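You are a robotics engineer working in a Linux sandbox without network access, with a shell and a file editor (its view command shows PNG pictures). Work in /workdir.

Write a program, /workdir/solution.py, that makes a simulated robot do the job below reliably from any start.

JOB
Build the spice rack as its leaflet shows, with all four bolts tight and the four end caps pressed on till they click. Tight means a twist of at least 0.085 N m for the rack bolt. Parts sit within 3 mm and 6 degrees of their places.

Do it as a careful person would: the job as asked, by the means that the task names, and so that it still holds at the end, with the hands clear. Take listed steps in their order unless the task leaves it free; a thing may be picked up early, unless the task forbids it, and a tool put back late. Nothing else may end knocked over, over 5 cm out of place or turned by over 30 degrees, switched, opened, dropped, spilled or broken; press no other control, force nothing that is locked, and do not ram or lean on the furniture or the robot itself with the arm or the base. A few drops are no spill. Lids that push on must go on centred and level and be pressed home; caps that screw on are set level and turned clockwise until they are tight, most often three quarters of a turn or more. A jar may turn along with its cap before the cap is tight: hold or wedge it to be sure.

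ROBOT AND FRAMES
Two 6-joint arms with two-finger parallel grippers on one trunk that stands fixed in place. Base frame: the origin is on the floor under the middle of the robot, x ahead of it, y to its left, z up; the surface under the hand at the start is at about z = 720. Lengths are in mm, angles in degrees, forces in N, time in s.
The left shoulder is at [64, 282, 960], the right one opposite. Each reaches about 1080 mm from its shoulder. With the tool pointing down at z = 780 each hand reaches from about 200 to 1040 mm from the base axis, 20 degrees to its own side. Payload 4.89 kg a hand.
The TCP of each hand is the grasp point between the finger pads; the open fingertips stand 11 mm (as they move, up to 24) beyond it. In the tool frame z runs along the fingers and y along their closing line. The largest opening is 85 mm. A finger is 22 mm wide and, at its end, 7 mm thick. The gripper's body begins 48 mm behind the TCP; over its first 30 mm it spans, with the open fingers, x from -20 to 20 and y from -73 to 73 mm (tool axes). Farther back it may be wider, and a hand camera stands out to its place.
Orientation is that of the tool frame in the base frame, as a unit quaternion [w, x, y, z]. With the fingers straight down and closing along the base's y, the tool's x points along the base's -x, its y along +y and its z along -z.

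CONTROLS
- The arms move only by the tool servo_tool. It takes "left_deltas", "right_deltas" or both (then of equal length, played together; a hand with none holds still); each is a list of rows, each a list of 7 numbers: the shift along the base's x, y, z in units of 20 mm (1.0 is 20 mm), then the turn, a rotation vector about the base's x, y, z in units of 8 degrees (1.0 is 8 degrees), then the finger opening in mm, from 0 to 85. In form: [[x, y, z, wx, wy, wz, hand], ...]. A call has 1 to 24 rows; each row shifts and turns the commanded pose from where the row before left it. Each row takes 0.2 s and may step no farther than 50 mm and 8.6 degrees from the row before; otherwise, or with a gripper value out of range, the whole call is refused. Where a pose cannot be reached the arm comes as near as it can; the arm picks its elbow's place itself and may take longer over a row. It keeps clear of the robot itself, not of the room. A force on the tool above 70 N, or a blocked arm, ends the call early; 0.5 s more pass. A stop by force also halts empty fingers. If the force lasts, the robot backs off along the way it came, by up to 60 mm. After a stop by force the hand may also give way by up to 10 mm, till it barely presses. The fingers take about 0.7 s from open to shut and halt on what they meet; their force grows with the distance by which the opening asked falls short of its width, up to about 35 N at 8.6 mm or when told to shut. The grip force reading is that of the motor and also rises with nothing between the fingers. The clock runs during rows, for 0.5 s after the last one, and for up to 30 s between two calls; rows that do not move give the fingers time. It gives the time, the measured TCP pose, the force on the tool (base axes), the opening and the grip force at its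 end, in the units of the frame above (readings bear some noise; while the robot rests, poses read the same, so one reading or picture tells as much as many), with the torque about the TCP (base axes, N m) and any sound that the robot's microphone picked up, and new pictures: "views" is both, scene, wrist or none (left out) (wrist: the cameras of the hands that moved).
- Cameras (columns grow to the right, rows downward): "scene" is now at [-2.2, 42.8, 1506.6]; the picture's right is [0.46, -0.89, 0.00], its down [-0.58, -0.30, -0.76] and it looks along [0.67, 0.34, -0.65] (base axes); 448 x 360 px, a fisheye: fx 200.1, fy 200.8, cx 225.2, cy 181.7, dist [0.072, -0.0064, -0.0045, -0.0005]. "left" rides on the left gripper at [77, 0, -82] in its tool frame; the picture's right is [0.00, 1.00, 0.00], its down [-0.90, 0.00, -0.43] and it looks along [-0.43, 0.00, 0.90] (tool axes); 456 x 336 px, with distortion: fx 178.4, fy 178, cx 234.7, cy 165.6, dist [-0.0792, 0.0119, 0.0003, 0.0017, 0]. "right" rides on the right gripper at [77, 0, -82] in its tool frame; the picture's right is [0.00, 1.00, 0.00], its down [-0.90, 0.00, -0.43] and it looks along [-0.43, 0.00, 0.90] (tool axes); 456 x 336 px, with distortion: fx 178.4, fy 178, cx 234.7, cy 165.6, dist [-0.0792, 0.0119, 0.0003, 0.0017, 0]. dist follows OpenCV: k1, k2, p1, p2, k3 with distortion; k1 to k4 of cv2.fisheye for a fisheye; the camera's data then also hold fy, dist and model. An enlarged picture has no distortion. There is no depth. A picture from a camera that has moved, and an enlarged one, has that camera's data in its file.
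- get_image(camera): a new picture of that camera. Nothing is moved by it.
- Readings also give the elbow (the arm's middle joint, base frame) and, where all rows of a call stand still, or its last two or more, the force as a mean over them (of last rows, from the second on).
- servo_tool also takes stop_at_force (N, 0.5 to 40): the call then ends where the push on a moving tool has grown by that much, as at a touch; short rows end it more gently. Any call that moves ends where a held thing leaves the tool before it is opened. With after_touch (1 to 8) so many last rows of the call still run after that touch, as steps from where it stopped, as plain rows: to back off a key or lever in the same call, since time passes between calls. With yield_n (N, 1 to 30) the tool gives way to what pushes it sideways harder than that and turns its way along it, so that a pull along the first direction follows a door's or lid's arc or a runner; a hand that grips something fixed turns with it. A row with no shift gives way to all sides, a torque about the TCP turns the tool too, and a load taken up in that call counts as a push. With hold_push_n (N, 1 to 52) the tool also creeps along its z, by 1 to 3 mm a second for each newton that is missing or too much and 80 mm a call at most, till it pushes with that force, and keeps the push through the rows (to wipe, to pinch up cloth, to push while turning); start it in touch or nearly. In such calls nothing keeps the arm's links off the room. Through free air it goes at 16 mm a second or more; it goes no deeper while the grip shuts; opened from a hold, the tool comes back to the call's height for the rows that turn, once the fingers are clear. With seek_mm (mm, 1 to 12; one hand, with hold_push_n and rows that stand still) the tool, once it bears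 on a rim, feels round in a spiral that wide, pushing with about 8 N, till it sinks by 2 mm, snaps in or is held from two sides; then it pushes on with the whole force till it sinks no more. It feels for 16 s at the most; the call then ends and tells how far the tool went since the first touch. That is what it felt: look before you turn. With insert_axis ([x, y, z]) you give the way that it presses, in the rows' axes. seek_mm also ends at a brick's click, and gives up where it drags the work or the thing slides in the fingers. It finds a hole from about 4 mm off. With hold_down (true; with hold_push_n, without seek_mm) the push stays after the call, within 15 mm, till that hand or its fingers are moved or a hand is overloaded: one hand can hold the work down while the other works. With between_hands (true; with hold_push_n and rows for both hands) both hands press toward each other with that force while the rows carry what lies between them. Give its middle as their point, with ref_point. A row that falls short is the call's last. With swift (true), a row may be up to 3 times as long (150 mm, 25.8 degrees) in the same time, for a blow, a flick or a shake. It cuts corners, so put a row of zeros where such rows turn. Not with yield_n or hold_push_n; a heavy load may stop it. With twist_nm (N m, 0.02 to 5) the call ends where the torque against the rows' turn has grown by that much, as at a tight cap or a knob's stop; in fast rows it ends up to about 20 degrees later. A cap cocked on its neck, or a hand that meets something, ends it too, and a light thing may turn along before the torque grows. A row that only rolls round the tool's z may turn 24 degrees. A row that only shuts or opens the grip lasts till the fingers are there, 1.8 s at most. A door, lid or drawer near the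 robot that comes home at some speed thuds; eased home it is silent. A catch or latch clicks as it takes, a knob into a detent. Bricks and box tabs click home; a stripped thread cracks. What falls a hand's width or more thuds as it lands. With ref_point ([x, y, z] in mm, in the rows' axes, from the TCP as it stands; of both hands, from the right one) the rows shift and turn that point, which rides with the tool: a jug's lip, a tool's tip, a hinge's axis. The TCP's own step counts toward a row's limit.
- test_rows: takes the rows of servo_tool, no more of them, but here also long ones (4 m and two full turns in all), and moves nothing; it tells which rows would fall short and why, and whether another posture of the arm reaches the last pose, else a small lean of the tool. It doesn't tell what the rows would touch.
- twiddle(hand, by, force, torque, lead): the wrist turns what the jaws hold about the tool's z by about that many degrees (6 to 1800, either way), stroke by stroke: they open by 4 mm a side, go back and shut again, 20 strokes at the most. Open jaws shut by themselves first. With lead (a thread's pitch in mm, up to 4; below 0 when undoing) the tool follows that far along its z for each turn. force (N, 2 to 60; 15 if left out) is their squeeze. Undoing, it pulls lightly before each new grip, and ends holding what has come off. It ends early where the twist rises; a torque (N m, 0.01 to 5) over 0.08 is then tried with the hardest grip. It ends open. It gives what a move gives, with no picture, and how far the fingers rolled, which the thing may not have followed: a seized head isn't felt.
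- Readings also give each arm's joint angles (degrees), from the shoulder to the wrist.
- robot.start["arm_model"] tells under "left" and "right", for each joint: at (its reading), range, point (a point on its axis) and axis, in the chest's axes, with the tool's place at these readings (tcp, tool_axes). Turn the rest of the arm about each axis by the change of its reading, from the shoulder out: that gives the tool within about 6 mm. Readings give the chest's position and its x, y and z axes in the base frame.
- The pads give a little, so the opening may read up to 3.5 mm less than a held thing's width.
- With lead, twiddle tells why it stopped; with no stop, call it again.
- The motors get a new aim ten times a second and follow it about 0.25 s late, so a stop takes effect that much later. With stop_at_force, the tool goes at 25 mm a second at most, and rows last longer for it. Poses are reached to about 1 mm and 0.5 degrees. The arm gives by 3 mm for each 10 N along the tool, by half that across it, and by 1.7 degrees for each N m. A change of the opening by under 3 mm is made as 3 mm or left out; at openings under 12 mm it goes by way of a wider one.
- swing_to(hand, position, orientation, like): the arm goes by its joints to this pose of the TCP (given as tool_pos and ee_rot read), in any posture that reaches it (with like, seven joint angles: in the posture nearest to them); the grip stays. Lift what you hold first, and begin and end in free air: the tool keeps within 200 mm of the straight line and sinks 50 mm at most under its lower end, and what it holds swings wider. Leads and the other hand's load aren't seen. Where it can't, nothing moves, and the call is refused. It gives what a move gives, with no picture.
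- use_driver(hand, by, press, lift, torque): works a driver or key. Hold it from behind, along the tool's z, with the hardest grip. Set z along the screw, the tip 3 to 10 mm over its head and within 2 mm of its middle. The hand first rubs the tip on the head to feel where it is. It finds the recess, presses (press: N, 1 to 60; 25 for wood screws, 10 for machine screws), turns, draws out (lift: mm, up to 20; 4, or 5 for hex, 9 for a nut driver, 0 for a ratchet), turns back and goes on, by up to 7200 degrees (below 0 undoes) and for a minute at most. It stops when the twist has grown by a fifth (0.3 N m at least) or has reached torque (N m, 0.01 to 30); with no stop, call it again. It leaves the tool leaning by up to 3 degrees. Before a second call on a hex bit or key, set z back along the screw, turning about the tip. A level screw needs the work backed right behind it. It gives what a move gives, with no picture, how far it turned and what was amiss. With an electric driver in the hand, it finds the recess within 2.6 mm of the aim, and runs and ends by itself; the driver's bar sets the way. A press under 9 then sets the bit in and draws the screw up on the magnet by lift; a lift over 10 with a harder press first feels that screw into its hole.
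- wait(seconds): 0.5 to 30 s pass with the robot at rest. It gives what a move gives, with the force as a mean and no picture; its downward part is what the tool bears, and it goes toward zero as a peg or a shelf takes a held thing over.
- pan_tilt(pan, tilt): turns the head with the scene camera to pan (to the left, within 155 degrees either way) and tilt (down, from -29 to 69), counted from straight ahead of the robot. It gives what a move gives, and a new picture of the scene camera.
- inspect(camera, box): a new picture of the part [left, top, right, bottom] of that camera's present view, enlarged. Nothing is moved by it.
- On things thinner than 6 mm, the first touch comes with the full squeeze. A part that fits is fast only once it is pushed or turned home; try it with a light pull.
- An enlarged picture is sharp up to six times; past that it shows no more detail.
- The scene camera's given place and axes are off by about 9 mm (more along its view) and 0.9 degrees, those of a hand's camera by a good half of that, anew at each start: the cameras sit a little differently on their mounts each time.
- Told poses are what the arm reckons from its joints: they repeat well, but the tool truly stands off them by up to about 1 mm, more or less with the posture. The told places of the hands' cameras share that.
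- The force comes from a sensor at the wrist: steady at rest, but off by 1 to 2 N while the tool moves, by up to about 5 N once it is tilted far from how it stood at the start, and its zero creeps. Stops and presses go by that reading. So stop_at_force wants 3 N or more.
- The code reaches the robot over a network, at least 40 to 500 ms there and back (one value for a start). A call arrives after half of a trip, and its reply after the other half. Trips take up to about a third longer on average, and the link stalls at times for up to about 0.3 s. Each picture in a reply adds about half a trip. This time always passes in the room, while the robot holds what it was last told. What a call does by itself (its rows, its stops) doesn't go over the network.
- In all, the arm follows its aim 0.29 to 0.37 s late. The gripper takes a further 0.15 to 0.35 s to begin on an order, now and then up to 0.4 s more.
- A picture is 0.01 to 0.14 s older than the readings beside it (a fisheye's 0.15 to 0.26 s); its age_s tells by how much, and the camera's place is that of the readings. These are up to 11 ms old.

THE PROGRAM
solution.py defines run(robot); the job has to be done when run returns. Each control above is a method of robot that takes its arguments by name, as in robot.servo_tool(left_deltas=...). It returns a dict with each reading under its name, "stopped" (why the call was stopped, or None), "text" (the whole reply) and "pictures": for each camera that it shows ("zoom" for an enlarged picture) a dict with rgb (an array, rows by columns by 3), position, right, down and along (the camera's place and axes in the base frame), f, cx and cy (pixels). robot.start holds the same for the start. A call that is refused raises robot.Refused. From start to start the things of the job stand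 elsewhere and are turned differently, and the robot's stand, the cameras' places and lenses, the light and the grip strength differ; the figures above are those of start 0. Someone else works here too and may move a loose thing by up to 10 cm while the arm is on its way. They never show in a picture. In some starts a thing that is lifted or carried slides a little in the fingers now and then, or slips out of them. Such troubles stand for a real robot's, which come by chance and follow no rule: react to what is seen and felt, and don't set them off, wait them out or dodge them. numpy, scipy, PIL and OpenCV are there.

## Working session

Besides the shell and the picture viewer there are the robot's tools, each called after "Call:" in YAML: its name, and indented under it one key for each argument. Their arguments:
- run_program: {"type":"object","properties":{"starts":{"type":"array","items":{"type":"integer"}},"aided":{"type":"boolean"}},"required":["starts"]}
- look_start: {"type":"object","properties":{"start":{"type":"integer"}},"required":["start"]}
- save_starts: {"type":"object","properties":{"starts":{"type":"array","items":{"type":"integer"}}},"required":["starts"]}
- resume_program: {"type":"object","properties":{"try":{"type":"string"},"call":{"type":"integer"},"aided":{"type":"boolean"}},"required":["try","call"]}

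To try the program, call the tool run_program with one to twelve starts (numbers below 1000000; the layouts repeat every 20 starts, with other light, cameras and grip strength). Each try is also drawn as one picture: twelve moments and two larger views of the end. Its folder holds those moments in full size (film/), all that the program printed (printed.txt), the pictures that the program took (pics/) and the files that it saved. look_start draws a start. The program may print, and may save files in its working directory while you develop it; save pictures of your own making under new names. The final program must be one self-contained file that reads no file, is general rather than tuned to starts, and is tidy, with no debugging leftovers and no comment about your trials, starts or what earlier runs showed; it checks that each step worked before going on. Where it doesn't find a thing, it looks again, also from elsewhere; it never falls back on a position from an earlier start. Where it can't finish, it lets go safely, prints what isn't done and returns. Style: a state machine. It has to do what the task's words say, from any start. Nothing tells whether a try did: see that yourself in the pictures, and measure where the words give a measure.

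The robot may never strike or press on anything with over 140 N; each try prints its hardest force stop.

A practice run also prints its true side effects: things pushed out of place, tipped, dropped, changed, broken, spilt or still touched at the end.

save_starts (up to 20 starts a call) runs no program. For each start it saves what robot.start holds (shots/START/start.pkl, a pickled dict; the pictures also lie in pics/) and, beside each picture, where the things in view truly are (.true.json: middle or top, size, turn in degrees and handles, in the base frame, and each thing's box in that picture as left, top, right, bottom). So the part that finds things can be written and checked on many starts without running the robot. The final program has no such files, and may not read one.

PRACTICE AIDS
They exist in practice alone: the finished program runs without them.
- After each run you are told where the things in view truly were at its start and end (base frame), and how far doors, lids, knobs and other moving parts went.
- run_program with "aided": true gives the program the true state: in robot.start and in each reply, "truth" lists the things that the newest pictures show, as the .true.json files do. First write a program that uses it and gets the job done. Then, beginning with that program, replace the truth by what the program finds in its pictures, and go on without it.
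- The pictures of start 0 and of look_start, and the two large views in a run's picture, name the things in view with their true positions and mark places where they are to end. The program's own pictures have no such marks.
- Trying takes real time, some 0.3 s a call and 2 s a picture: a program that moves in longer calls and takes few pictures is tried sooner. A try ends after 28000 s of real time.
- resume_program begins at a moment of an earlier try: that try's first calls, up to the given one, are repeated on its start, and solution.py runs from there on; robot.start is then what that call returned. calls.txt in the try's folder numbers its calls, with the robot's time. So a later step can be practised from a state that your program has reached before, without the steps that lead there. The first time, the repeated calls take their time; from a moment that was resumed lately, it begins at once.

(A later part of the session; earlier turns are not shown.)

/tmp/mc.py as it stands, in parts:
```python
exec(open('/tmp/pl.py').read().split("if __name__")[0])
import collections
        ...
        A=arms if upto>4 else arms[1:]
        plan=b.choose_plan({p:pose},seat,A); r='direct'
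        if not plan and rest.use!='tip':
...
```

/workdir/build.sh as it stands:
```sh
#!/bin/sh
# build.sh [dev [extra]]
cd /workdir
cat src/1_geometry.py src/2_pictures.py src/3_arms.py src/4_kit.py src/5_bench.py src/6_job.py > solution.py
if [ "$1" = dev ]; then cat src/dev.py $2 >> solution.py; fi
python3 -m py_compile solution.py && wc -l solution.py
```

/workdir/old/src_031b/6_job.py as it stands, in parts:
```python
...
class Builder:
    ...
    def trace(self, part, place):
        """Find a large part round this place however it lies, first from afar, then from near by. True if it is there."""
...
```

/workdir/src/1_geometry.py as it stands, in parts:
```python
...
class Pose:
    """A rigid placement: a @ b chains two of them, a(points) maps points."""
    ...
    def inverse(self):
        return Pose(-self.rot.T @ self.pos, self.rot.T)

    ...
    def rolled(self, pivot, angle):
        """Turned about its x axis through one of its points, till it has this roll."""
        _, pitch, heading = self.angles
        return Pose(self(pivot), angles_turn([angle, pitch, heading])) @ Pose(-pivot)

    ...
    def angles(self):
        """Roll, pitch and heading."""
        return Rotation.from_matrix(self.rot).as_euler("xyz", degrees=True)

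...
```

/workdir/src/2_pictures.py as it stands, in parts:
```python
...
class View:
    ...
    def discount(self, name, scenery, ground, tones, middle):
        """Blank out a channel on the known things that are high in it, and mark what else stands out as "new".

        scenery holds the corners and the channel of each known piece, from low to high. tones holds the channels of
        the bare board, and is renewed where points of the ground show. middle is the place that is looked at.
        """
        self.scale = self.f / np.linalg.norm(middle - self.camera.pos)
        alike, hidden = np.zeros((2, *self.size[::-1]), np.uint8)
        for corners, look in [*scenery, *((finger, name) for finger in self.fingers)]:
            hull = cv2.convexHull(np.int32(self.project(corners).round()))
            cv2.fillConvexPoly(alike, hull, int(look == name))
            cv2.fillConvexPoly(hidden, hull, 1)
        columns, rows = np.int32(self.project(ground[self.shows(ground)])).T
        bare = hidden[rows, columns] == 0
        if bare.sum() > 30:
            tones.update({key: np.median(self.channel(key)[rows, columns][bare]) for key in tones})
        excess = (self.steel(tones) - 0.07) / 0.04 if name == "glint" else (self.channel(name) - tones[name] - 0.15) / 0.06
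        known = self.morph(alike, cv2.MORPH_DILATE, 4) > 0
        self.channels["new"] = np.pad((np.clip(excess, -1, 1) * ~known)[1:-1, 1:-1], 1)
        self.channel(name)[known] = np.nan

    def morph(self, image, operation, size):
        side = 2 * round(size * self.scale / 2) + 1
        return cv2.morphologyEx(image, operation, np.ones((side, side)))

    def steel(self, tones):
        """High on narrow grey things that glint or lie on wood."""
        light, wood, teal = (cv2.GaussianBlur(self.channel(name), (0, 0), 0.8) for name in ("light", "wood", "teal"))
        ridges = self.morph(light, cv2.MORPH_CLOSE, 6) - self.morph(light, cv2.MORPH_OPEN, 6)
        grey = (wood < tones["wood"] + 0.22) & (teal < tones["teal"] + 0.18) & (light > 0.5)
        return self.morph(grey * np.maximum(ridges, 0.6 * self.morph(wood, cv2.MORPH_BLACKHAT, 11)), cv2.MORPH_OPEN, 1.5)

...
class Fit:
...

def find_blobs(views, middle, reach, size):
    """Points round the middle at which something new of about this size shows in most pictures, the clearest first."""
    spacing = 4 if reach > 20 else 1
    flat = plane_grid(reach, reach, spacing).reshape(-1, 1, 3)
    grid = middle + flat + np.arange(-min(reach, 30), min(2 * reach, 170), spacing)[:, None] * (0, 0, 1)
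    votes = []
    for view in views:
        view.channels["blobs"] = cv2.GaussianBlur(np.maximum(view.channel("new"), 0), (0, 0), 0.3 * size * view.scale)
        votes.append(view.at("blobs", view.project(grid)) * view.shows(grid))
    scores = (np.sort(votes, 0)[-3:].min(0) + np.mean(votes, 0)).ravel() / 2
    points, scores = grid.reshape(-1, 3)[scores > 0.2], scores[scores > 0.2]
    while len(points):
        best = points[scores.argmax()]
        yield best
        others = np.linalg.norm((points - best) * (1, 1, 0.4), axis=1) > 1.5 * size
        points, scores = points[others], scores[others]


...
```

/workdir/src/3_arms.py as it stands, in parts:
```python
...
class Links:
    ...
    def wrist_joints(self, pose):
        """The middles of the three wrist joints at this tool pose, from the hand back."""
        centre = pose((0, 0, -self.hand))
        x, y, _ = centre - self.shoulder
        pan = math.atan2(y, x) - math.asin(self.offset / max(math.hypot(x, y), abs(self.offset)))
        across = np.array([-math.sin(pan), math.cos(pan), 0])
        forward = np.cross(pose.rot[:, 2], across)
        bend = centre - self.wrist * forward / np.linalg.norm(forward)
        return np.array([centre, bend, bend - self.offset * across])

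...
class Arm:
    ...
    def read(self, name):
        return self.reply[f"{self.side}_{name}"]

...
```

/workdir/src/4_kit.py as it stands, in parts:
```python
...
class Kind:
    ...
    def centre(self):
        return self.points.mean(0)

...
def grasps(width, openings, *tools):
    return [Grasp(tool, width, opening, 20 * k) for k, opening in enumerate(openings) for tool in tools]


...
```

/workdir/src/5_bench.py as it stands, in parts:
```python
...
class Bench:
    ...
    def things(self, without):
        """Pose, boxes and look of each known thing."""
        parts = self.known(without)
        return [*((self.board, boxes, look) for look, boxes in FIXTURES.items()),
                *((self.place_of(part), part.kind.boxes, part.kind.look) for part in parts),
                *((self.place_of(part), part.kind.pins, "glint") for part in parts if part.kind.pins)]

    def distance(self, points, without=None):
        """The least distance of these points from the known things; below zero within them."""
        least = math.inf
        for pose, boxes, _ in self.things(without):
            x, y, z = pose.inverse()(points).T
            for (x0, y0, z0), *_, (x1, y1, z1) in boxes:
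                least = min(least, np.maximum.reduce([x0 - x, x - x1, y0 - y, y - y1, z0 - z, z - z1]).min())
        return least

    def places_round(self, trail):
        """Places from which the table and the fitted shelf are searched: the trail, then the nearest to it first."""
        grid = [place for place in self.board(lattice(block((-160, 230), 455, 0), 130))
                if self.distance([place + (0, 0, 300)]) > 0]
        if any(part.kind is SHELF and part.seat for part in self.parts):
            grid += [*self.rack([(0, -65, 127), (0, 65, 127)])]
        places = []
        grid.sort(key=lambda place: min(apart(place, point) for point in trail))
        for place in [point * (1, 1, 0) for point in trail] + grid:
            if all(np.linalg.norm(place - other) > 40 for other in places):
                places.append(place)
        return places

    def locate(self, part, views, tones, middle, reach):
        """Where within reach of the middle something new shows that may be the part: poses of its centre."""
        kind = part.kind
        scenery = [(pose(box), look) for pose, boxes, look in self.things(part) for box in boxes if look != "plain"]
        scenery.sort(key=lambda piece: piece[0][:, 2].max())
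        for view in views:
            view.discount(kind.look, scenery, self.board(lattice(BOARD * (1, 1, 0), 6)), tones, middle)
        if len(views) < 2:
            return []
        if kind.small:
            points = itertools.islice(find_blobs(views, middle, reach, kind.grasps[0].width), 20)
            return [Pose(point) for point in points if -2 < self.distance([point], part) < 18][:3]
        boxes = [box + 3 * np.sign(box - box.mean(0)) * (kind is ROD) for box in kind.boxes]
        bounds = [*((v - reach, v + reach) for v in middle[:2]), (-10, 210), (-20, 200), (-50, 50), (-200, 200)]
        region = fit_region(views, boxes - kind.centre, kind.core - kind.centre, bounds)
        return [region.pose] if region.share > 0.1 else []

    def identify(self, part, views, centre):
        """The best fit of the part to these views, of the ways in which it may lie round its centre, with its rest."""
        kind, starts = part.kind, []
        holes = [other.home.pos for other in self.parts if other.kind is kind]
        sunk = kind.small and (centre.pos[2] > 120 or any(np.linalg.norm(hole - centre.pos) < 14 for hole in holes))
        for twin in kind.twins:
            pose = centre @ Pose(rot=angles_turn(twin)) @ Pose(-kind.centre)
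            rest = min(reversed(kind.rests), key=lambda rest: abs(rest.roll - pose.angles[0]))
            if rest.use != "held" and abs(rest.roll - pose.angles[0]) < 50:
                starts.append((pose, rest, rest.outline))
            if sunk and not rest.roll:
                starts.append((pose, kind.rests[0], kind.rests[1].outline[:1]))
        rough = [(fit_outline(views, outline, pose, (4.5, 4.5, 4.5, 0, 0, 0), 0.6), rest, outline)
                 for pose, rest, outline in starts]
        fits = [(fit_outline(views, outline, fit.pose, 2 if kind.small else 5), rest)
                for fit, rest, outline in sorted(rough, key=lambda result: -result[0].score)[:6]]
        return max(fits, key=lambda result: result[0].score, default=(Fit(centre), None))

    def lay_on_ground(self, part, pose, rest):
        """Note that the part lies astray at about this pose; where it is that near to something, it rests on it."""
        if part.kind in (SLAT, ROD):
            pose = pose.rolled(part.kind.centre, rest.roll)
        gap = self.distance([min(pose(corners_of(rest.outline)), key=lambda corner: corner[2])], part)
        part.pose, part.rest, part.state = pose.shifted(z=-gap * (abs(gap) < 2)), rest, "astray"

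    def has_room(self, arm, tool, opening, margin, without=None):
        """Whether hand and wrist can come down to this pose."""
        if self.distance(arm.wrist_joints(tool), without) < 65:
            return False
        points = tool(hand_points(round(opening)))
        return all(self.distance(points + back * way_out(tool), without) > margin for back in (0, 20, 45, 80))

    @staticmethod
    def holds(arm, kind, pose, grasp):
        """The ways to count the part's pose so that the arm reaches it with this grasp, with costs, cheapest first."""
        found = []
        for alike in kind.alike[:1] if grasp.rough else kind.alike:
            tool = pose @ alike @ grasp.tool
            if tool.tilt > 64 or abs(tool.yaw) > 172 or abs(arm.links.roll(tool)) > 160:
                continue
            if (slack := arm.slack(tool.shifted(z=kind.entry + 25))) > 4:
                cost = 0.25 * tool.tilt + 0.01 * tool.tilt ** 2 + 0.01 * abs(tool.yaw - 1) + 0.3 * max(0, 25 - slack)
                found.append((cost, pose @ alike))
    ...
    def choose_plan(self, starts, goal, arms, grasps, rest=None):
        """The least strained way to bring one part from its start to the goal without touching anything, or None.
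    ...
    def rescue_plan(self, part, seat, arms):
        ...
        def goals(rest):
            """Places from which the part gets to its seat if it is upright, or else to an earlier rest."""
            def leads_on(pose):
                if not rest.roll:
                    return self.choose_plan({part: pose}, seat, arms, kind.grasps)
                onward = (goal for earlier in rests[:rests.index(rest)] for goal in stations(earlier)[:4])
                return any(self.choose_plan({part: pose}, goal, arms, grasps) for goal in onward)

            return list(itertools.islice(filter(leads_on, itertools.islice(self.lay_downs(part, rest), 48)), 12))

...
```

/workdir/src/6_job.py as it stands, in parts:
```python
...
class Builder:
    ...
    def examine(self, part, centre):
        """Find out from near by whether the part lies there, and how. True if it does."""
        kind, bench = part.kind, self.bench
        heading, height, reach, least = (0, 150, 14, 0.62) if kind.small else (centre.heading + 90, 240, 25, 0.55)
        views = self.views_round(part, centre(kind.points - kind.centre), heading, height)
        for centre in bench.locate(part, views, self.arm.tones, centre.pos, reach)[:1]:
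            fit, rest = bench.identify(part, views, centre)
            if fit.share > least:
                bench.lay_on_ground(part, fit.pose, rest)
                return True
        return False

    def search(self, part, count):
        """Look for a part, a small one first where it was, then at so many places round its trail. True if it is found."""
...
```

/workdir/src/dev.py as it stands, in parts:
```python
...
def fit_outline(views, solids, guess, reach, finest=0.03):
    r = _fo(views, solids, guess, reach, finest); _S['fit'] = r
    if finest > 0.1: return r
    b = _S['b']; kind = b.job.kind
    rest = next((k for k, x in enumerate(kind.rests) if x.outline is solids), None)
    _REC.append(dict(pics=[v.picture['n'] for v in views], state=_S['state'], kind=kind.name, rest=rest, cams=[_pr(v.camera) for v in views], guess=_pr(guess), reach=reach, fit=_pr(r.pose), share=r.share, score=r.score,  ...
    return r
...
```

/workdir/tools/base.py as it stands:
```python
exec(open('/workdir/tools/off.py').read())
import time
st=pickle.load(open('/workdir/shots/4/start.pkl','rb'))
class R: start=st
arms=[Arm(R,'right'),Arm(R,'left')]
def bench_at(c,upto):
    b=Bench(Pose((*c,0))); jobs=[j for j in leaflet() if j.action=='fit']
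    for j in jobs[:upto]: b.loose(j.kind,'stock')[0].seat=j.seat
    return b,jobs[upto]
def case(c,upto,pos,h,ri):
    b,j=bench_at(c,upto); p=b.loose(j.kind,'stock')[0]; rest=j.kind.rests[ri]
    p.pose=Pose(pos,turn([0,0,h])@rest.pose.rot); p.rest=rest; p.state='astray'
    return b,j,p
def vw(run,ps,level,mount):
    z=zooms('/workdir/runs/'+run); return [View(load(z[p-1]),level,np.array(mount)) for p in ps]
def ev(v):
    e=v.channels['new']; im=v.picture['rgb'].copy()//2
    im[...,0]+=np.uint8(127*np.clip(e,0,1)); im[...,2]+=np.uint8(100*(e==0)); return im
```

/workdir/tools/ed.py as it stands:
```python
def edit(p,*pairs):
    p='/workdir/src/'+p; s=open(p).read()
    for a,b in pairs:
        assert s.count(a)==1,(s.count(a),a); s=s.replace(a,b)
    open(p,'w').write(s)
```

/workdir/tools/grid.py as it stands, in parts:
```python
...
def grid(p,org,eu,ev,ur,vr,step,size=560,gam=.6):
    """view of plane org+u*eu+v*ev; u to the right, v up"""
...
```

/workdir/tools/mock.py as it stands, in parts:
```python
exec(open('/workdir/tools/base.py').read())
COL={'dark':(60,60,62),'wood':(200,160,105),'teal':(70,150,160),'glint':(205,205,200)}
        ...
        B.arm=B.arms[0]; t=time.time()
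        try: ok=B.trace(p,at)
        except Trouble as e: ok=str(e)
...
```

View /tmp/m.png

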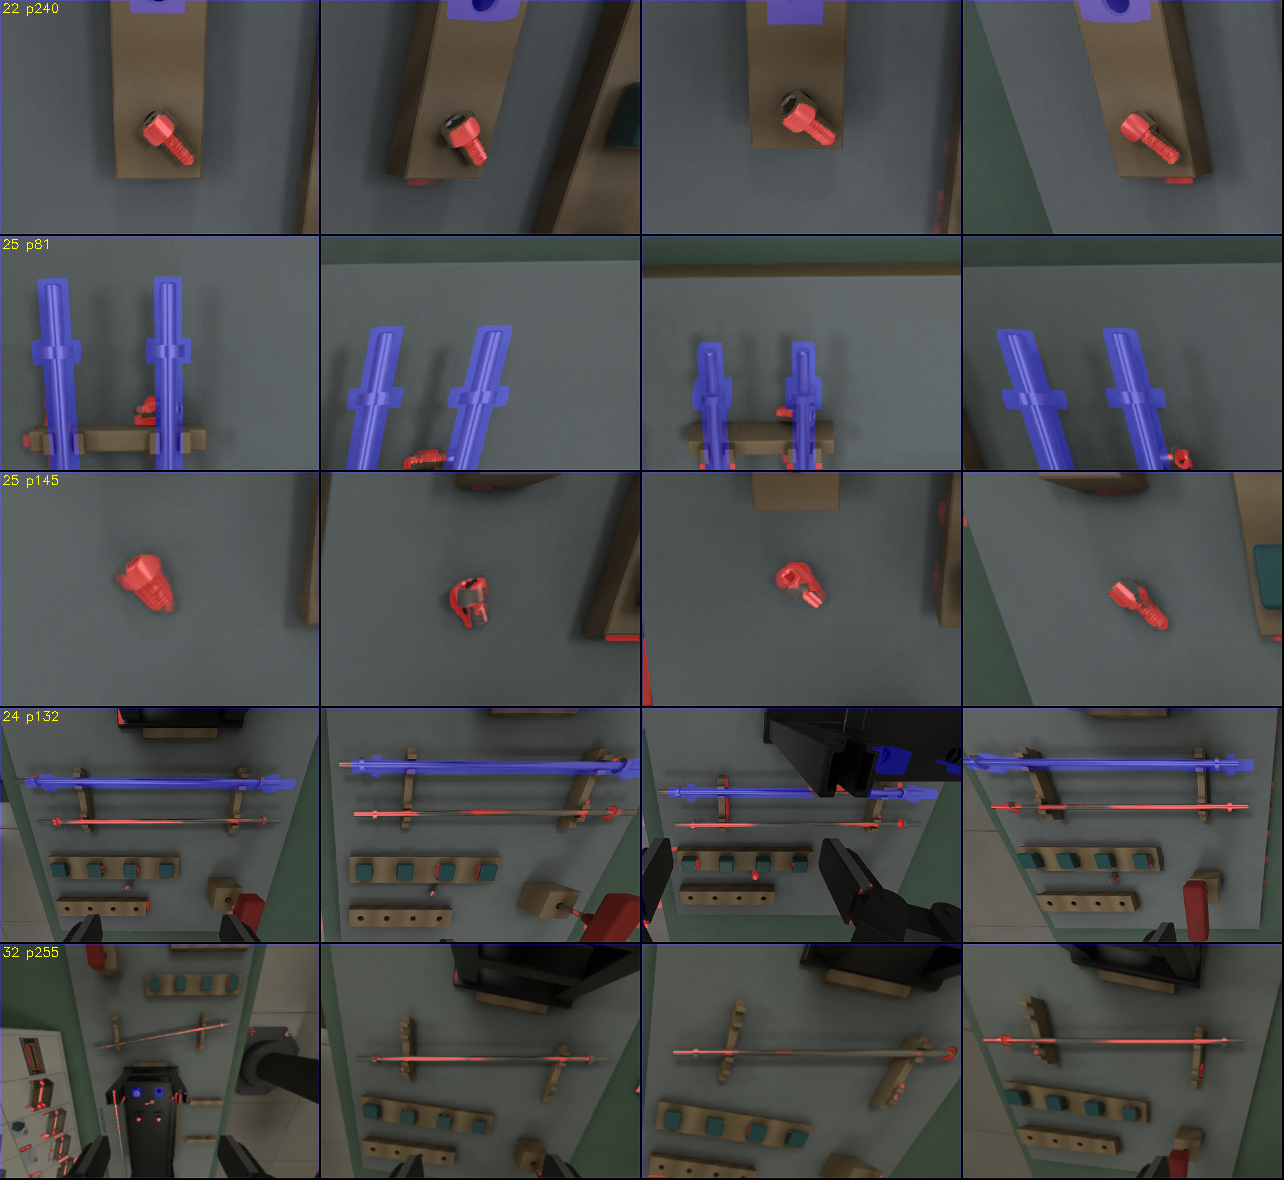

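```bash
cd /workdir && cat > /tmp/e4.py <<'E'
exec(open('/workdir/tools/ed.py').read())
def between(f,a,b):
    s=open('/workdir/src/'+f).read(); i=s.index(a); return s[i:s.index(b,i)]
edit('2_pictures.py',
("(self.steel(tones) - 0.07) / 0.04","(self.steel(tones) - 0.035) / 0.07"),
("self.morph(light, cv2.MORPH_CLOSE, 6) - self.morph(light, cv2.MORPH_OPEN, 6)","self.morph(light, cv2.MORPH_CLOSE, 7) - self.morph(light, cv2.MORPH_OPEN, 7)"),
('''def find_blobs(views, middle, reach, size):
    """Points round the middle at which something new of about this size shows in most pictures, the clearest first."""
''','''def find_blobs(views, middle, reach, size, allowed):
    """Allowed points round the middle at which something new of this size shows in most pictures, the clearest first."""
'''),
('''    points, scores = grid.reshape(-1, 3)[scores > 0.2], scores[scores > 0.2]
    while len(points):
        best = points[scores.argmax()]
        yield best
        others = np.linalg.norm((points - best) * (1, 1, 0.4), axis=1) > 1.5 * size
        points, scores = points[others], scores[others]
''','''    points = grid.reshape(-1, 3)[np.argsort(-scores)[:(scores > 0.25).sum()]]
    points = points[allowed(points)]
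    while len(points):
        yield points[0]
        points = points[np.linalg.norm((points - points[0]) * (1, 1, 0.4), axis=1) > 1.5 * size]
'''))
edit('5_bench.py',
(between('5_bench.py','    def distance(self','    def places_round'),
'''    def distances(self, points, without=None):
        """The distance of each point from the known things; below zero within them."""
        least = np.full(len(points), math.inf)
        for pose, boxes, _ in self.things(without):
            x, y, z = pose.inverse()(points).T
            for (x0, y0, z0), *_, (x1, y1, z1) in boxes:
                least = np.minimum(least, np.maximum.reduce([x0 - x, x - x1, y0 - y, y - y1, z0 - z, z - z1]))
        return least

    def distance(self, points, without=None):
        return self.distances(points, without).min()

'''),
('''            points = itertools.islice(find_blobs(views, middle, reach, kind.grasps[0].width), 20)
            return [Pose(point) for point in points if -2 < self.distance([point], part) < 18][:3]
''','''            size = kind.grasps[0].width
            blobs = find_blobs(views, middle, reach, size, lambda points: abs(self.distances(points, part) - 10) < 8)
            return [Pose(point) for point in itertools.islice(blobs, 3)]
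'''),
('''        return max(fits, key=lambda result: result[0].score, default=(Fit(centre), None))
''','''        if 'DBG' in globals(): print(*('%d:%.0f %.2f/%.2f'%(kind.rests.index(r),f.pose.angles[0],f.score,f.share) for f,r in fits),sep=' | ')
        return max(fits, key=lambda result: result[0].score, default=(Fit(centre), None))
'''))
E
python3 /tmp/e4.py; sed -i '1a DBG=1' /tmp/t1.py;  python3 /tmp/t1.py 22:65 22:245 22:240 32:66 25:145 25:81 22:130 39:107 24:120 24:180 32:423 24:132 32:255 24:147 32:242
```

```text
1:117 1.49/0.92 | 1:57 1.62/0.97 | 1:78 1.53/0.93 | 1:55 1.60/0.97 | 2:-179 1.55/0.91 | 1:51 1.39/0.82
22 p65 bolt n1 vote-true [-0.  5.  2.] fit-true [1.2 0.6 1.8] roll 57 pitch -3 rest 1 (true tilt 77) 1.62/0.97 2s
0:2 1.01/0.54 | 1:87 0.87/0.50 | 1:46 0.91/0.58 | 1:51 0.83/0.52 | 1:112 0.89/0.55 | 1:92 0.90/0.53
22 p130 bolt n3 vote-true [  8. -59.  21.] fit-true [ 10.2 -61.8  20.8] roll 2 pitch -4 rest 0 (true tilt 0) 1.01/0.54 2s
1:84 1.20/0.80 | 1:90 1.29/0.74 | 1:113 1.29/0.83 | 1:107 1.36/0.80 | 1:53 1.30/0.85 | 0:4 1.51/0.93
22 p240 bolt n1 vote-true [-2. -2.  3.] fit-true [-2.5 -2.5 -6.3] roll 4 pitch -4 rest 0 (true tilt 85) 1.51/0.93 2s
1:75 1.20/0.92 | 1:109 1.03/0.76 | 1:123 1.06/0.69 | 1:56 1.09/0.88 | 1:59 1.10/0.88 | 1:119 1.07/0.66
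22 p245 bolt n1 vote-true [-1.  0. -1.] fit-true [ 0.7  1.1 -1. ] roll 75 pitch -0 rest 1 (true tilt 77) 1.20/0.92 2s
1:119 1.02/0.96 | 1:119 0.93/0.80 | 1:51 0.99/0.97 | 1:90 0.98/0.97 | 1:84 0.91/0.78 | 1:116 0.97/0.91
25 p81 bolt n1 vote-true [-2. -6. -1.] fit-true [ 1.4 -0.4 -3.2] roll 119 pitch 6 rest 1 (true tilt 77) 1.02/0.96 2s
1:76 1.13/0.90 | 1:55 1.02/0.85 | 1:116 0.96/0.74 | 1:124 1.02/0.65 | 1:109 0.93/0.71 | 1:85 1.04/0.83
25 p145 bolt n1 vote-true [-2. -0. -1.] fit-true [-0.1 -0.5 -0.5] roll 76 pitch 0 rest 1 (true tilt 77) 1.13/0.90 3s
1:59 1.55/0.94 | 1:68 1.55/0.91 | 1:58 1.53/0.92 | 0:-2 1.21/0.92 | 1:122 1.31/0.74 | 1:76 1.35/0.85
39 p107 bolt n1 vote-true [-2. -2.  4.] fit-true [ 1.4 -0.5 -1.1] roll 59 pitch -6 rest 1 (true tilt 65) 1.55/0.94 3s
1:114 1.41/0.82 | 1:58 1.51/0.92 | 1:116 1.38/0.79 | 1:81 1.68/0.98 | 1:91 1.40/0.77 | 1:115 1.42/0.79
24 p120 bolt n1 vote-true [-1. -1. -1.] fit-true [ 0.2  0.6 -2.1] roll 81 pitch -9 rest 1 (true tilt 77) 1.68/0.98 2s
1:-6 2.11/1.00 | 1:-36 2.11/1.00 | 1:54 2.11/1.00 | 1:30 2.11/1.00
24 p132 guard rod n1 vote-true [-0.  1. -0.] fit-true [ 0.1  0.6 -0.2] roll -6 pitch 0 rest 1 (true tilt 9) 2.11/1.00 7s
1:37 1.97/0.94 | 1:7 1.98/0.94 | 1:-23 1.97/0.95
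24 p147 guard rod n1 vote-true [ 0.  1. -2.] fit-true [ 0.3  0.7 -0.8] roll 7 pitch -0 rest 1 (true tilt 52) 1.98/0.94 8s
0:1 2.19/1.00 | 1:2 2.06/0.95 | 3:-173 1.87/0.91 | 2:126 1.58/0.72 | 2:48 1.44/0.74 | 2:53 1.42/0.70
24 p180 end cap n1 vote-true [-0.  0.  8.] fit-true [-0.1  0.5  0.4] roll 1 pitch 0 rest 0 (true tilt 0) 2.19/1.00 1s
0:1 1.71/0.99 | 2:-176 1.35/0.76 | 1:71 1.12/0.73 | 1:80 1.06/0.70 | 1:63 1.09/0.72 | 1:49 1.10/0.64
32 p66 bolt n1 vote-true [-0. -0.  8.] fit-true [ 0.6 -0.2 -0.7] roll 1 pitch -5 rest 0 (true tilt 0) 1.71/0.99 2s
1:-45 1.65/0.99 | 1:-16 1.65/0.99 | 1:15 1.65/0.99
32 p242 guard rod n1 vote-true [ 0. -1.  0.] fit-true [-0.2 -0.2 -0.6] roll 15 pitch -0 rest 1 (true tilt 9) 1.65/0.99 7s
1:-33 1.65/1.00 | 1:57 1.65/1.00 | 1:30 1.65/0.99 | 1:-1 1.65/0.99
32 p255 guard rod n1 vote-true [-1. -1. -7.] fit-true [-0.  -0.8 -0.6] roll -1 pitch -0 rest 1 (true tilt 99) 1.65/0.99 7s
1:1 1.77/0.96 | 0:0 2.02/1.00 | 2:79 1.44/0.74 | 2:27 1.96/0.98 | 2:114 1.31/0.67 | 2:37 1.45/0.82
32 p423 end cap n1 vote-true [ 0. -0.  6.] fit-true [-0.8 -0.1  0.7] roll 0 pitch 26 rest 0 (true tilt 26) 2.02/1.00 1s
```

```bash
cd /workdir && cat > /tmp/e5.py <<'E'
exec(open('/workdir/tools/ed.py').read())
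def between(f,a,b):
    s=open('/workdir/src/'+f).read(); i=s.index(a); return s[i:s.index(b,i)]
edit('5_bench.py',
(between('5_bench.py',"        fits = [(fit_outline(views, outline, fit.pose, 2 if","    def lay_on_ground"),
'''        fits = [(0.0, Fit(centre), None)]
        for start, rest, outline in sorted(rough, key=lambda result: -result[0].score)[:6]:
            handicap = 0.15 * (rest.use == "held")
            if kind.small:
                level = start.pose.rolled(kind.centre, rest.roll)
                fit = fit_outline(views, outline, level, (2.5, 2.5, 2.5, 0, 0, 20))
                fits.append((fit.score - handicap, fit, rest))
            fit = fit_outline(views, outline, start.pose, 2 if kind.small else 5)
            fits.append((fit.score - handicap - 0.12, fit, rest))
        if 'DBG' in globals(): print(*('%d:%.0f %.2f/%.2f'%(kind.rests.index(r),f.pose.angles[0],f.score,f.share) for _,f,r in sorted(fits[1:],key=lambda q:-q[0])[:7]),sep=' | ')
        return max(fits, key=lambda result: result[0])[1:]

'''))
E
python3 /tmp/e5.py;  python3 /tmp/t1.py 22:65 22:245 22:240 32:66 25:145 25:81 22:130 39:107 24:120 24:180 32:423 28:84 25:94 24:167 24:196 39:92 22:72| cut -c1-130
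```

```text
1:77 1.52/0.93 | 1:77 1.52/0.92 | 1:77 1.52/0.92 | 1:77 1.51/0.91 | 2:180 1.50/0.85 | 1:57 1.62/0.97 | 1:55 1.60/0.97
22 p65 bolt n1 vote-true [-0.  5.  2.] fit-true [1.2 0.5 0.1] roll 77 pitch 0 rest 1 (true tilt 77) 1.52/0.93 3s
1:77 1.23/0.91 | 1:77 1.23/0.92 | 1:77 1.23/0.92 | 1:77 1.23/0.93 | 1:76 1.25/0.92 | 1:122 1.15/0.71 | 1:50 1.12/0.85
22 p72 bolt n1 vote-true [-1. -1. -1.] fit-true [ 0.8  0.8 -0.7] roll 77 pitch 0 rest 1 (true tilt 77) 1.23/0.91 3s
1:77 0.92/0.60 | 1:77 0.90/0.56 | 1:77 0.88/0.53 | 0:0 1.01/0.61 | 1:77 0.84/0.54 | 1:77 0.80/0.52 | 1:46 0.91/0.58
22 p130 bolt n3 vote-true [  8. -59.  21.] fit-true [ 10.5 -64.3  14.4] roll 77 pitch -0 rest 1 (true tilt 0) 0.92/0.60 3s
1:77 1.41/0.94 | 1:77 1.30/0.88 | 0:0 1.45/0.94 | 0:4 1.51/0.93 | 1:107 1.36/0.80 | 1:77 1.23/0.84 | 1:77 1.22/0.74
22 p240 bolt n1 vote-true [-2. -2.  3.] fit-true [ 0.4  0.3 -0.9] roll 77 pitch 0 rest 1 (true tilt 85) 1.41/0.94 3s
1:77 1.22/0.92 | 1:77 1.22/0.92 | 1:77 1.22/0.92 | 1:77 1.22/0.92 | 1:75 1.20/0.92 | 1:77 0.98/0.63 | 1:59 1.10/0.88
22 p245 bolt n1 vote-true [-1.  0. -1.] fit-true [ 0.8  1.  -0.4] roll 77 pitch 0 rest 1 (true tilt 77) 1.22/0.92 3s
1:77 1.00/0.97 | 1:77 1.00/0.93 | 1:77 0.96/0.86 | 1:77 0.92/0.88 | 1:77 0.90/0.80 | 1:77 0.90/0.80 | 1:119 1.02/0.96
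25 p81 bolt n1 vote-true [-2. -6. -1.] fit-true [ 0.6 -0.3  0.4] roll 77 pitch 0 rest 1 (true tilt 77) 1.00/0.97 3s
1:77 1.34/0.94 | 1:77 1.34/0.94 | 1:75 1.34/0.97 | 1:77 1.21/0.79 | 1:77 1.21/0.79 | 1:59 1.32/0.82 | 1:118 1.30/0.81
25 p94 bolt n1 vote-true [-2.  0.  3.] fit-true [ 0.7  0.1 -0.1] roll 77 pitch 0 rest 1 (true tilt 77) 1.34/0.94 3s
1:77 1.13/0.89 | 1:77 1.13/0.89 | 1:77 1.13/0.90 | 1:77 1.12/0.90 | 1:77 1.12/0.90 | 1:76 1.13/0.90 | 1:85 1.04/0.83
25 p145 bolt n1 vote-true [-2. -0. -1.] fit-true [-0.1 -0.2 -0.2] roll 77 pitch 0 rest 1 (true tilt 77) 1.13/0.89 3s
1:133 1.63/0.96 | 1:77 1.20/0.71 | 1:77 1.12/0.62 | 1:77 1.06/0.58 | 1:80 1.18/0.70 | 1:77 1.01/0.60 | 1:107 1.12/0.62
28 p84 bolt n1 vote-true [-1. -1.  1.] fit-true [-0.7 -0.2 -0.5] roll 133 pitch 5 rest 1 (true tilt 131) 1.63/0.96 3s
1:77 1.19/0.93 | 1:77 1.19/0.94 | 1:77 1.19/0.94 | 1:77 1.19/0.94 | 1:75 1.22/0.95 | 1:85 1.07/0.83 | 1:53 1.07/0.84
39 p92 bolt n1 vote-true [-1. -1. -1.] fit-true [ 0.6 -0.9 -0. ] roll 77 pitch 0 rest 1 (true tilt 77) 1.19/0.93 3s
1:59 1.55/0.94 | 1:68 1.55/0.91 | 1:58 1.53/0.92 | 1:77 1.41/0.88 | 1:77 1.41/0.88 | 1:77 1.41/0.88 | 1:77 1.35/0.88
39 p107 bolt n1 vote-true [-2. -2.  4.] fit-true [ 1.4 -0.5 -1.1] roll 59 pitch -6 rest 1 (true tilt 65) 1.55/0.94 3s
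1:77 1.73/0.98 | 1:77 1.72/0.98 | 1:77 1.72/0.98 | 1:81 1.68/0.98 | 1:58 1.51/0.92 | 1:77 1.33/0.77 | 1:77 1.32/0.76
24 p120 bolt n1 vote-true [-1. -1. -1.] fit-true [ 0.3  0.7 -1.7] roll 77 pitch -0 rest 1 (true tilt 77) 1.73/0.98 3s
2:90 1.45/0.87 | 2:90 1.45/0.86 | 1:0 1.03/0.57 | 2:90 1.03/0.71 | 2:90 1.03/0.71 | 2:89 1.02/0.69 | 3:180 0.89/0.56
24 p167 end cap n1 vote-true [1. 2. 5.] fit-true [-0.4  0.   0.3] roll 90 pitch 0 rest 2 (true tilt 90) 1.45/0.87 2s
0:0 2.18/1.00 | 1:0 2.02/0.97 | 1:2 2.06/0.95 | 0:1 2.19/1.00 | 3:180 1.89/0.87 | 3:-173 1.87/0.91 | 2:126 1.58/0.72
24 p180 end cap n1 vote-true [-0.  0.  8.] fit-true [-0.1  0.4  0.5] roll 0 pitch 0 rest 0 (true tilt 0) 2.18/1.00 2s
3:180 1.46/0.93 | 3:-180 1.46/0.93 | 2:90 0.81/0.51 | 2:90 0.73/0.53 | 2:90 0.68/0.46 | 2:87 0.74/0.47 | 2:117 0.72/0.48
24 p196 end cap n1 vote-true [146.  24.   3.] fit-true [146.6  24.    0.7] roll 180 pitch 0 rest 3 (true tilt 90) 1.46/0.93 2s
0:0 1.68/1.00 | 0:1 1.71/0.99 | 2:-176 1.35/0.76 | 2:180 1.22/0.74 | 1:77 1.07/0.67 | 1:77 1.06/0.69 | 1:77 1.05/0.69
32 p66 bolt n1 vote-true [-0. -0.  8.] fit-true [ 0.2 -0.3 -0.9] roll 0 pitch 0 rest 0 (true tilt 0) 1.68/1.00 3s
2:27 1.96/0.98 | 0:0 2.02/1.00 | 1:1 1.77/0.96 | 1:0 1.39/0.75 | 2:37 1.45/0.82 | 2:79 1.44/0.74 | 0:0 1.36/0.71
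32 p423 end cap n1 vote-true [ 0. -0.  6.] fit-true [-0.8 -0.2  0.8] roll 27 pitch 0 rest 2 (true tilt 26) 1.96/0.98 2s
```

```bash
cd /workdir && sed -i "/'DBG' in globals/d" src/5_bench.py && python3 - <<'E'
exec(open('/workdir/tools/ed.py').read())
edit('6_job.py',("        heading, height, reach, least = (0, 150, 14, 0.62) if kind.small else (centre.heading + 90, 240, 25, 0.55)\n","        heading, height, reach = (0, 150, 14) if kind.small else (centre.heading + 90, 240, 25)\n"),
("            if fit.share > least:","            if fit.share > (0.55 if kind.look in (\"wood\", \"dark\") else 0.74):"))
s=open('/tmp/mc.py').read()
s=s.replace("exec(open('/tmp/pl.py').read().split(\"if __name__\")[0])","exec(open('/workdir/tools/base.py').read())").replace("b.choose_plan({p:pose},seat,A)","b.choose_plan({p:pose},seat,A,k.grasps)")
open('/workdir/tools/mc.py','w').write(s)
s=open('/workdir/tools/mock.py').read()
s=s.replace("try: ok=B.trace(p,at)","B.trail=[at]\n        try: ok=B.search(p,1)")
open('/workdir/tools/mock.py','w').write(s)
E
(N=16 timeout 500 python3 tools/mc.py bolt,boltshelf,cap1,cap2,cap3,cap2shelf > /tmp/mc.out 2>&1 &) ; N=4 timeout 500 python3 tools/mock.py slat,frame,shelf; sleep 60; cat /tmp/mc.out
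```

```text
slat 11 (610, 130) [-13.  -7. 167.] [  0.   8. 104.] True err 0.5 [0.1 0.2 0.3] rest 0 8 8s
slat 11 (810, 80) [ -5. 196. 167.] [ 0. -4. 95.] True err 0.4 [ 0.1  0.3 -0.3] rest 0 8 7s
slat 10 (810, 80) [-29. 225. 153.] [  0.  -1. 102.] True err 0.7 [-0.1  0.2  0.6] rest 0 8 9s
slat 2 (610, -20) [ 7. 37. 42.] [22.  4. 71.] True err 0.8 [-0.1  0.5  0.4] rest 0 8 10s
frame 3 (610, -20) [12. 38. 63.] [ 68.  -4. 180.] True err 0.6 [-0.2  0.   0.1] rest 90 7 13s
frame 4 (710, 30) [ 35. 304.  44.] [ 72.   4. 262.] True err 0.2 [0.  0.2 0.1] rest 90 8 12s
frame 4 (710, 80) [ 78. 377.  82.] [ 40.  -1. 194.] True err 0.2 [0.  0.1 0.2] rest 0 8 13s
frame 4 (810, -70) [ 58. 247.  90.] [ 30.   5. 124.] True err 0.3 [-0.   0.2  0.2] rest 0 8 13s
shelf 5 (760, 130) [-151.  -50.   45.] [ 10.  11. 102.] True err 1.2 [ 0.2  0.1 -1. ] rest 0 8 10s
shelf 5 (610, -20) [-107.   15.  176.] [-3.  1. 82.] True err 0.7 [ 0.1 -0.   0.3] rest 0 8 8s
shelf 5 (810, 80) [-111.   -4.  207.] [  1. -12. 106.] True err 0.5 [0.1 0.3 0.2] rest 0 8 9s
shelf 5 (760, 130) [-24.  32. 193.] [-10.   5.  88.] True err 0.6 [-0.1 -0.   0.3] rest 0 8 9s
```

```bash
sleep 200; cat /tmp/mc.out
```

```text
(no output)
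```

```bash
sleep 120; cat /tmp/mc.out; pgrep -f mc.py
```

```text
(no output)
```

```bash
cd /workdir && N=5 timeout 200 python3 -u -m cProfile -s cumtime tools/mc.py bolt,cap2 2>&1 | head -40 | cut -c1-150
```

```text
bolt {'rest0': 2, 'rest1r': 1, 'rest1': 1, 'direct': 1} 22s
cap2
    {'drag': 1, 'rest2': 1, 'rest2r': 3}
    64s
    ('drag', (760, 30), [2.0, -363.0], 0, 140)
         107554415 function calls (107538143 primitive calls) in 86.959 seconds

   Ordered by: cumulative time

   ncalls  tottime  percall  cumtime  percall filename:lineno(function)
    524/1    0.036    0.000   86.966   86.966 {built-in method builtins.exec}
        1    0.004    0.004   86.966   86.966 mc.py:1(<module>)
        9    0.005    0.001   84.715    9.413 <string>:237(rescue_plan)
     2421    0.005    0.000   74.835    0.031 {built-in method builtins.any}
     1301    0.245    0.000   73.979    0.057 <string>:191(choose_plan)
    21/14    0.002    0.000   73.808    5.272 <string>:242(goals)
  403/353    0.017    0.000   70.573    0.200 <string>:244(leads_on)
     1488    0.018    0.000   67.456    0.045 <string>:248(<genexpr>)
   149471    1.938    0.000   65.017    0.000 <string>:165(holds)
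   672508    6.281    0.000   40.466    0.000 <string>:20(wrist_joints)
   672524    8.395    0.000   27.747    0.000 numeric.py:1556(cross)
   345395    1.644    0.000   23.431    0.000 <string>:30(roll)
   320957    0.248    0.000   22.149    0.000 <string>:85(slack)
   320957    0.718    0.000   21.013    0.000 <string>:36(slack)
    16864    0.027    0.000   18.817    0.001 <string>:92(distance)
    16864   10.444    0.001   18.736    0.001 <string>:83(distances)
  2017572    4.618    0.000   17.595    0.000 numeric.py:1482(moveaxis)
     6156    0.035    0.000   16.077    0.003 <string>:158(has_room)
     7843    0.008    0.000   16.009    0.002 <string>:178(clear_hold)
     9224    0.008    0.000   16.003    0.002 {built-in method builtins.next}
     8621    0.018    0.000   15.995    0.002 <string>:180(<genexpr>)
  4035144    6.929    0.000   10.953    0.000 numeric.py:1420(normalize_axis_tuple)
  1885579    3.665    0.000   10.113    0.000 <string>:60(__matmul__)
5278/5254    0.007    0.000   10.015    0.002 {built-in method builtins.all}
    10957    0.074    0.000    9.931    0.001 <string>:163(<genexpr>)
  2932722    7.041    0.000    7.823    0.000 <string>:63(__call__)
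       14    0.000    0.000    7.418    0.530 <string>:183(usable)
      273    0.003    0.000    7.380    0.027 <string>:189(<genexpr>)
     3725    0.011    0.000    7.371    0.002 <string>:185(works)
  1108080    1.559    0.000    6.909    0.000 <string>:100(tilt)
```

```bash
cd /workdir && python3 - <<'E'
exec(open('/workdir/tools/ed.py').read())
edit('3_arms.py',
('''        forward = np.cross(pose.rot[:, 2], across)
''','''        x, y, z = pose.rot[:, 2]
        forward = np.array([-z * across[1], z * across[0], x * across[1] - y * across[0]])
'''))
edit('5_bench.py',
('''    @staticmethod
    def holds(''','''    @staticmethod
    @functools.lru_cache(maxsize=50000)
    def holds('''))
E
for k in bolt,boltshelf,cap1 cap2,cap3,cap2shelf; do (N=16 timeout 400 python3 -u tools/mc.py $k > /tmp/mc_${k%%,*}.out 2>&1 &); done; sleep 200; cat /tmp/mc_*.out
```

```text
bolt {'rest0': 4, 'rest1r': 9, 'rest1': 2, 'direct': 1} 43s
boltshelf
    {'rest1r': 11, 'rest1': 3, 'rest0': 1, 'drag': 1}
    64s
    ('drag', (710, 30), [25.0, 111.0], 133, 184)
cap1 {'direct': 13, 'rest1r': 2, 'rest0': 1} 10s
cap2
    {'rest0': 2, 'rest2r': 10, 'rest2': 3, 'drag': 1}
    42s
    ('drag', (760, 30), [2.0, -363.0], 0, 140)
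cap3
    {'drag': 14, 'NONE': 1, 'rest2': 1}
    95s
    ('drag', (710, 80), [1.0, -260.0], 0, 24)
    ('drag', (610, 130), [33.0, -251.0], 0, 155)
    ('NONE', (810, 80), [40.0, -297.0], 0, 87)
    ('drag', (810, 80), [-121.0, -365.0], 16, 104)
    ('drag', (610, 130), [20.0, -303.0], 0, 345)
    ('drag', (610, -20), [10.0, -444.0], -15, 305)
    ('drag', (610, -20), [-33.0, -416.0], 0, 4)
    ('drag', (760, 30), [-113.0, -373.0], 16, 176)
cap2shelf {'rest0': 9, 'rest2': 5, 'rest2r': 1, 'rest1': 1} 25s
```

```bash
cd /workdir && python3 - <<'E'
exec(open('/workdir/tools/ed.py').read())
edit('5_bench.py',
('''            """Places from which the part gets to its seat if it is upright, or else to an earlier rest."""
''','''            """Places from which the upright part gets to its seat, and one that lies as now to an earlier rest."""
'''),
('''                onward = (goal for earlier in rests[:rests.index(rest)] for goal in stations(earlier)[:4])
                return any(self.choose_plan({part: pose}, goal, arms, grasps) for goal in onward)
''','''                onward = (goal for earlier in rests[:rests.index(rest)] for goal in stations(earlier)[:8])
                return rest is not part.rest or any(self.choose_plan({part: pose}, goal, arms, grasps) for goal in onward)
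'''),("48)), 12))","48)), 16))"))
E
for k in cap3,boltup,rod frame,frame2,slat,shelf; do (N=14 timeout 400 python3 -u tools/mc.py $k > /tmp/md_${k%%,*}.out 2>&1 &); done; sleep 170; cat /tmp/md_*.out
```

```text
cap3
    {'drag': 3, 'rest2': 8, 'rest3r': 3}
    48s
    ('drag', (810, 80), [-67.0, -264.0], 0, 6)
    ('drag', (660, -20), [11.0, -224.0], 0, 263)
    ('drag', (760, 30), [-67.0, -255.0], 0, 129)
boltup
    {'drag': 13, 'NONE': 1}
    3s
    ('drag', (760, 30), [-128.0, -388.0], 0, 264)
    ('drag', (810, -70), [-17.0, -330.0], 0, 262)
    ('NONE', (710, 30), [46.0, -382.0], 0, 311)
    ('drag', (760, 30), [-90.0, -445.0], -15, 84)
    ('drag', (710, 30), [4.0, -375.0], 0, 194)
    ('drag', (610, -20), [-167.0, -408.0], 0, 264)
    ('drag', (660, -20), [-67.0, -400.0], 0, 6)
    ('drag', (810, 80), [-4.0, -360.0], 0, 87)
rod {'direct': 14} 2s
frame {'direct': 13, 'rest1': 1} 2s
frame2 {'direct': 14} 0s
slat
    {'direct': 12, 'drag': 1, 'NONE': 1}
    2s
    ('drag', (760, 30), [-78.0, 282.0], 6, 91)
    ('NONE', (760, 30), [-1.0, 294.0], 6, 93)
shelf {'direct': 14} 0s
```

```bash
cd /workdir && for f in runs/02[1-9]*/log.txt runs/03*/log.txt; do grep -H -B12 -A1 "left the fingers" $f | grep -E "JOB|left the fingers|  at " | sed 's/runs\///; s/\/log.txt//' | tail -9 | cut -c1-150; done | head -70
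```

```text
021_start0- 191 #91 JOB fit side frame [   0. -135.  130.]
021_start0: 214 #104 TROUBLE in pick the part left the fingers
021_start0- 217 #106 JOB fit side frame [   0. -135.  130.]
021_start0- 441 #222 JOB fit upper shelf [  0.   0. 133.]
021_start0: 467 #234 TROUBLE in carry the part left the fingers
021_start0- 470 #236 JOB fit upper shelf [  0.   0. 133.]
022_start1- 209 #115 JOB fit side frame [  0. 135. 130.]
022_start1: 230 #129 TROUBLE in pick the part left the fingers
022_start1- 230 #129     at [731.7 329.5 153.3] y0.11 from [732.08 330.06 122.  ] to [659.38 115.37 130.  ]
022_start1- 234 #131 JOB fit side frame [  0. 135. 130.]
022_start1: 251 #142 TROUBLE in carry the part left the fingers
022_start1- 251 #142     at [732.3 329.5 271.3] y0.23 from [732.26 330.36 122.  ] to [659.13 115.22 130.  ]
022_start1- 590 #335 JOB fit guard rod [ 50.   0. 156.]
022_start1: 607 #345 TROUBLE in pick the part left the fingers
022_start1- 607 #345     at [ 609.7 -260.1   62.2] y0.11 from [ 640.46 -260.29   19.  ] to [709.68 -19.41 156.  ]
024_start11- 546 #262 JOB fit bolt [ -18.  -135.   144.6]
024_start11: 570 #275 TROUBLE in carry the part left the fingers
024_start11- 570 #275     at [ 703.9 -335.7  206.1] y-0.00 from [ 704.17 -335.79   22.  ] to [ 741.45 -105.83  144.6 ]
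024_start12- 271 #139 JOB fit upper shelf [  0.   0. 133.]
024_start12- 309 #159 JOB fit upper shelf [  0.   0. 133.]
024_start12: 333 #171 TROUBLE in carry the part left the fingers
024_start12- 333 #171     at [569.8  29.9 219.8] y90.16 from [569.41  29.93  17.  ] to [709.83  30.42 133.  ]
024_start5- 518 #274 JOB fit slat [ 17.   0. 152.]
024_start5: 547 #286 TROUBLE in carry the part left the fingers
024_start5- 547 #286     at [703.4 318.  219.4] y89.60 from [703.02 324.27  20.  ] to [777.69  29.14 152.  ]
024_start6- 697 #415 JOB press end cap [-50.  135.  180.9]
024_start6- 708 #424 JOB fit end cap [  50.  -135.   180.9]
024_start6: 725 #434 TROUBLE in carry the part left the fingers
024_start6- 725 #434     at [617.4 -69.5 237.7] y-0.34 from [ 551.49 -171.69   22.  ] to [659.42  -4.87 180.9 ]
024_start8- 227 #118 JOB fit side frame [  0. 135. 130.]
024_start8: 246 #130 TROUBLE in pick the part left the fingers
024_start8- 246 #130     at [731.9 429.6 153.5] y0.23 from [731.63 429.63 122.  ] to [659.65 215.02 130.  ]
024_start9-  93 #53 JOB fit slat [ 0.  0. 27.]
024_start9: 115 #64 TROUBLE in carry the part left the fingers
024_start9- 115 #64     at [682.  215.9 233.7] y87.41 from [681.29 225.56  20.  ] to [810.19 -68.77  27.  ]
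026_start9- 244 #133 JOB fit upper shelf [  0.   0. 133.] attempt 1
026_start9- 281 #153 JOB fit upper shelf [  0.   0. 133.] attempt 1
026_start9: 299 #163 TROUBLE in pick the part left the fingers
026_start9- 299 #163     at [669.6 -70.1  53.5] h-89.84 from [669.61 -70.06  17.  ] to [809.81 -70.13 133.  ]
028_start32-  90 #45 JOB fit slat [ 0.  0. 27.] attempt 1
028_start32: 118 #58 TROUBLE in carry the part left the fingers
028_start32- 118 #58     at [581.5 318.6 183.8] h-89.84 from [581.06 324.47  20.  ] to [709.99  29.24  27.  ]
028_start32- 686 #350 JOB fit bolt [  18.  -135.   144.6] attempt 3
028_start32: 719 #364 TROUBLE in carry the part left the fingers
028_start32- 719 #364     at [ 728.9 -103.3  195.3] h179.77 from [ 654.89 -335.5    22.  ] to [ 727.87 -105.28  144.6 ]
028_start32-1535 #790 JOB fit end cap [ 50.  135.  180.9] attempt 3
028_start32:1567 #804 TROUBLE in carry the part left the fingers
028_start32-1567 #804     at [ 555.  -272.8  212.3] h-177.71 from [ 555.38 -272.42   22.  ] to [760.68 164.83 180.9 ]
030_start42- 393 #203 JOB fit bolt [-18.  135.  144.6] attempt 1
030_start42: 418 #218 TROUBLE in carry the part left the fingers
030_start42- 418 #218     at [ 635.  -235.8  232.9] h179.89 from [ 635.15 -235.39   22.  ] to [742.92 263.89 144.6 ]
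030_start58- 459 #251 JOB fit bolt [ -18.  -135.   144.6] attempt 1
030_start58: 481 #264 TROUBLE in carry the part left the fingers
030_start58- 481 #264     at [ 755.1 -385.1  222.7] h-179.66 from [ 755.08 -384.87   22.  ] to [ 790.57 -155.79  144.6 ]
030_start58- 565 #308 JOB fit bolt [ -18.  -135.   144.6] attempt 3
030_start58: 586 #315 TROUBLE in carry the part left the fingers
030_start58- 586 #315     at [ 684.6 -356.6  176. ] h90.16 from [ 680.79 -350.2     6.2 ] to [ 809.13 -388.05    6.2 ]
```

```bash
cd /workdir && cat > /tmp/sc.py <<'E'
DROPS = {'side frame': 1, 'upper shelf': 1, 'slat': 1}
SPAN = (0.05, 0.35)
SEED = 3
REAL_LIMIT = 3300
def SKIP(k, j):
    if k < 3: j.drops = 0
    return 6 <= k <= 9 or k > 11
E
cat /tmp/sc.py src/drops2.py > /tmp/t.py && ./build.sh dev /tmp/t.py && python3 -c "import solution"
```

```text
1983 solution.py
```

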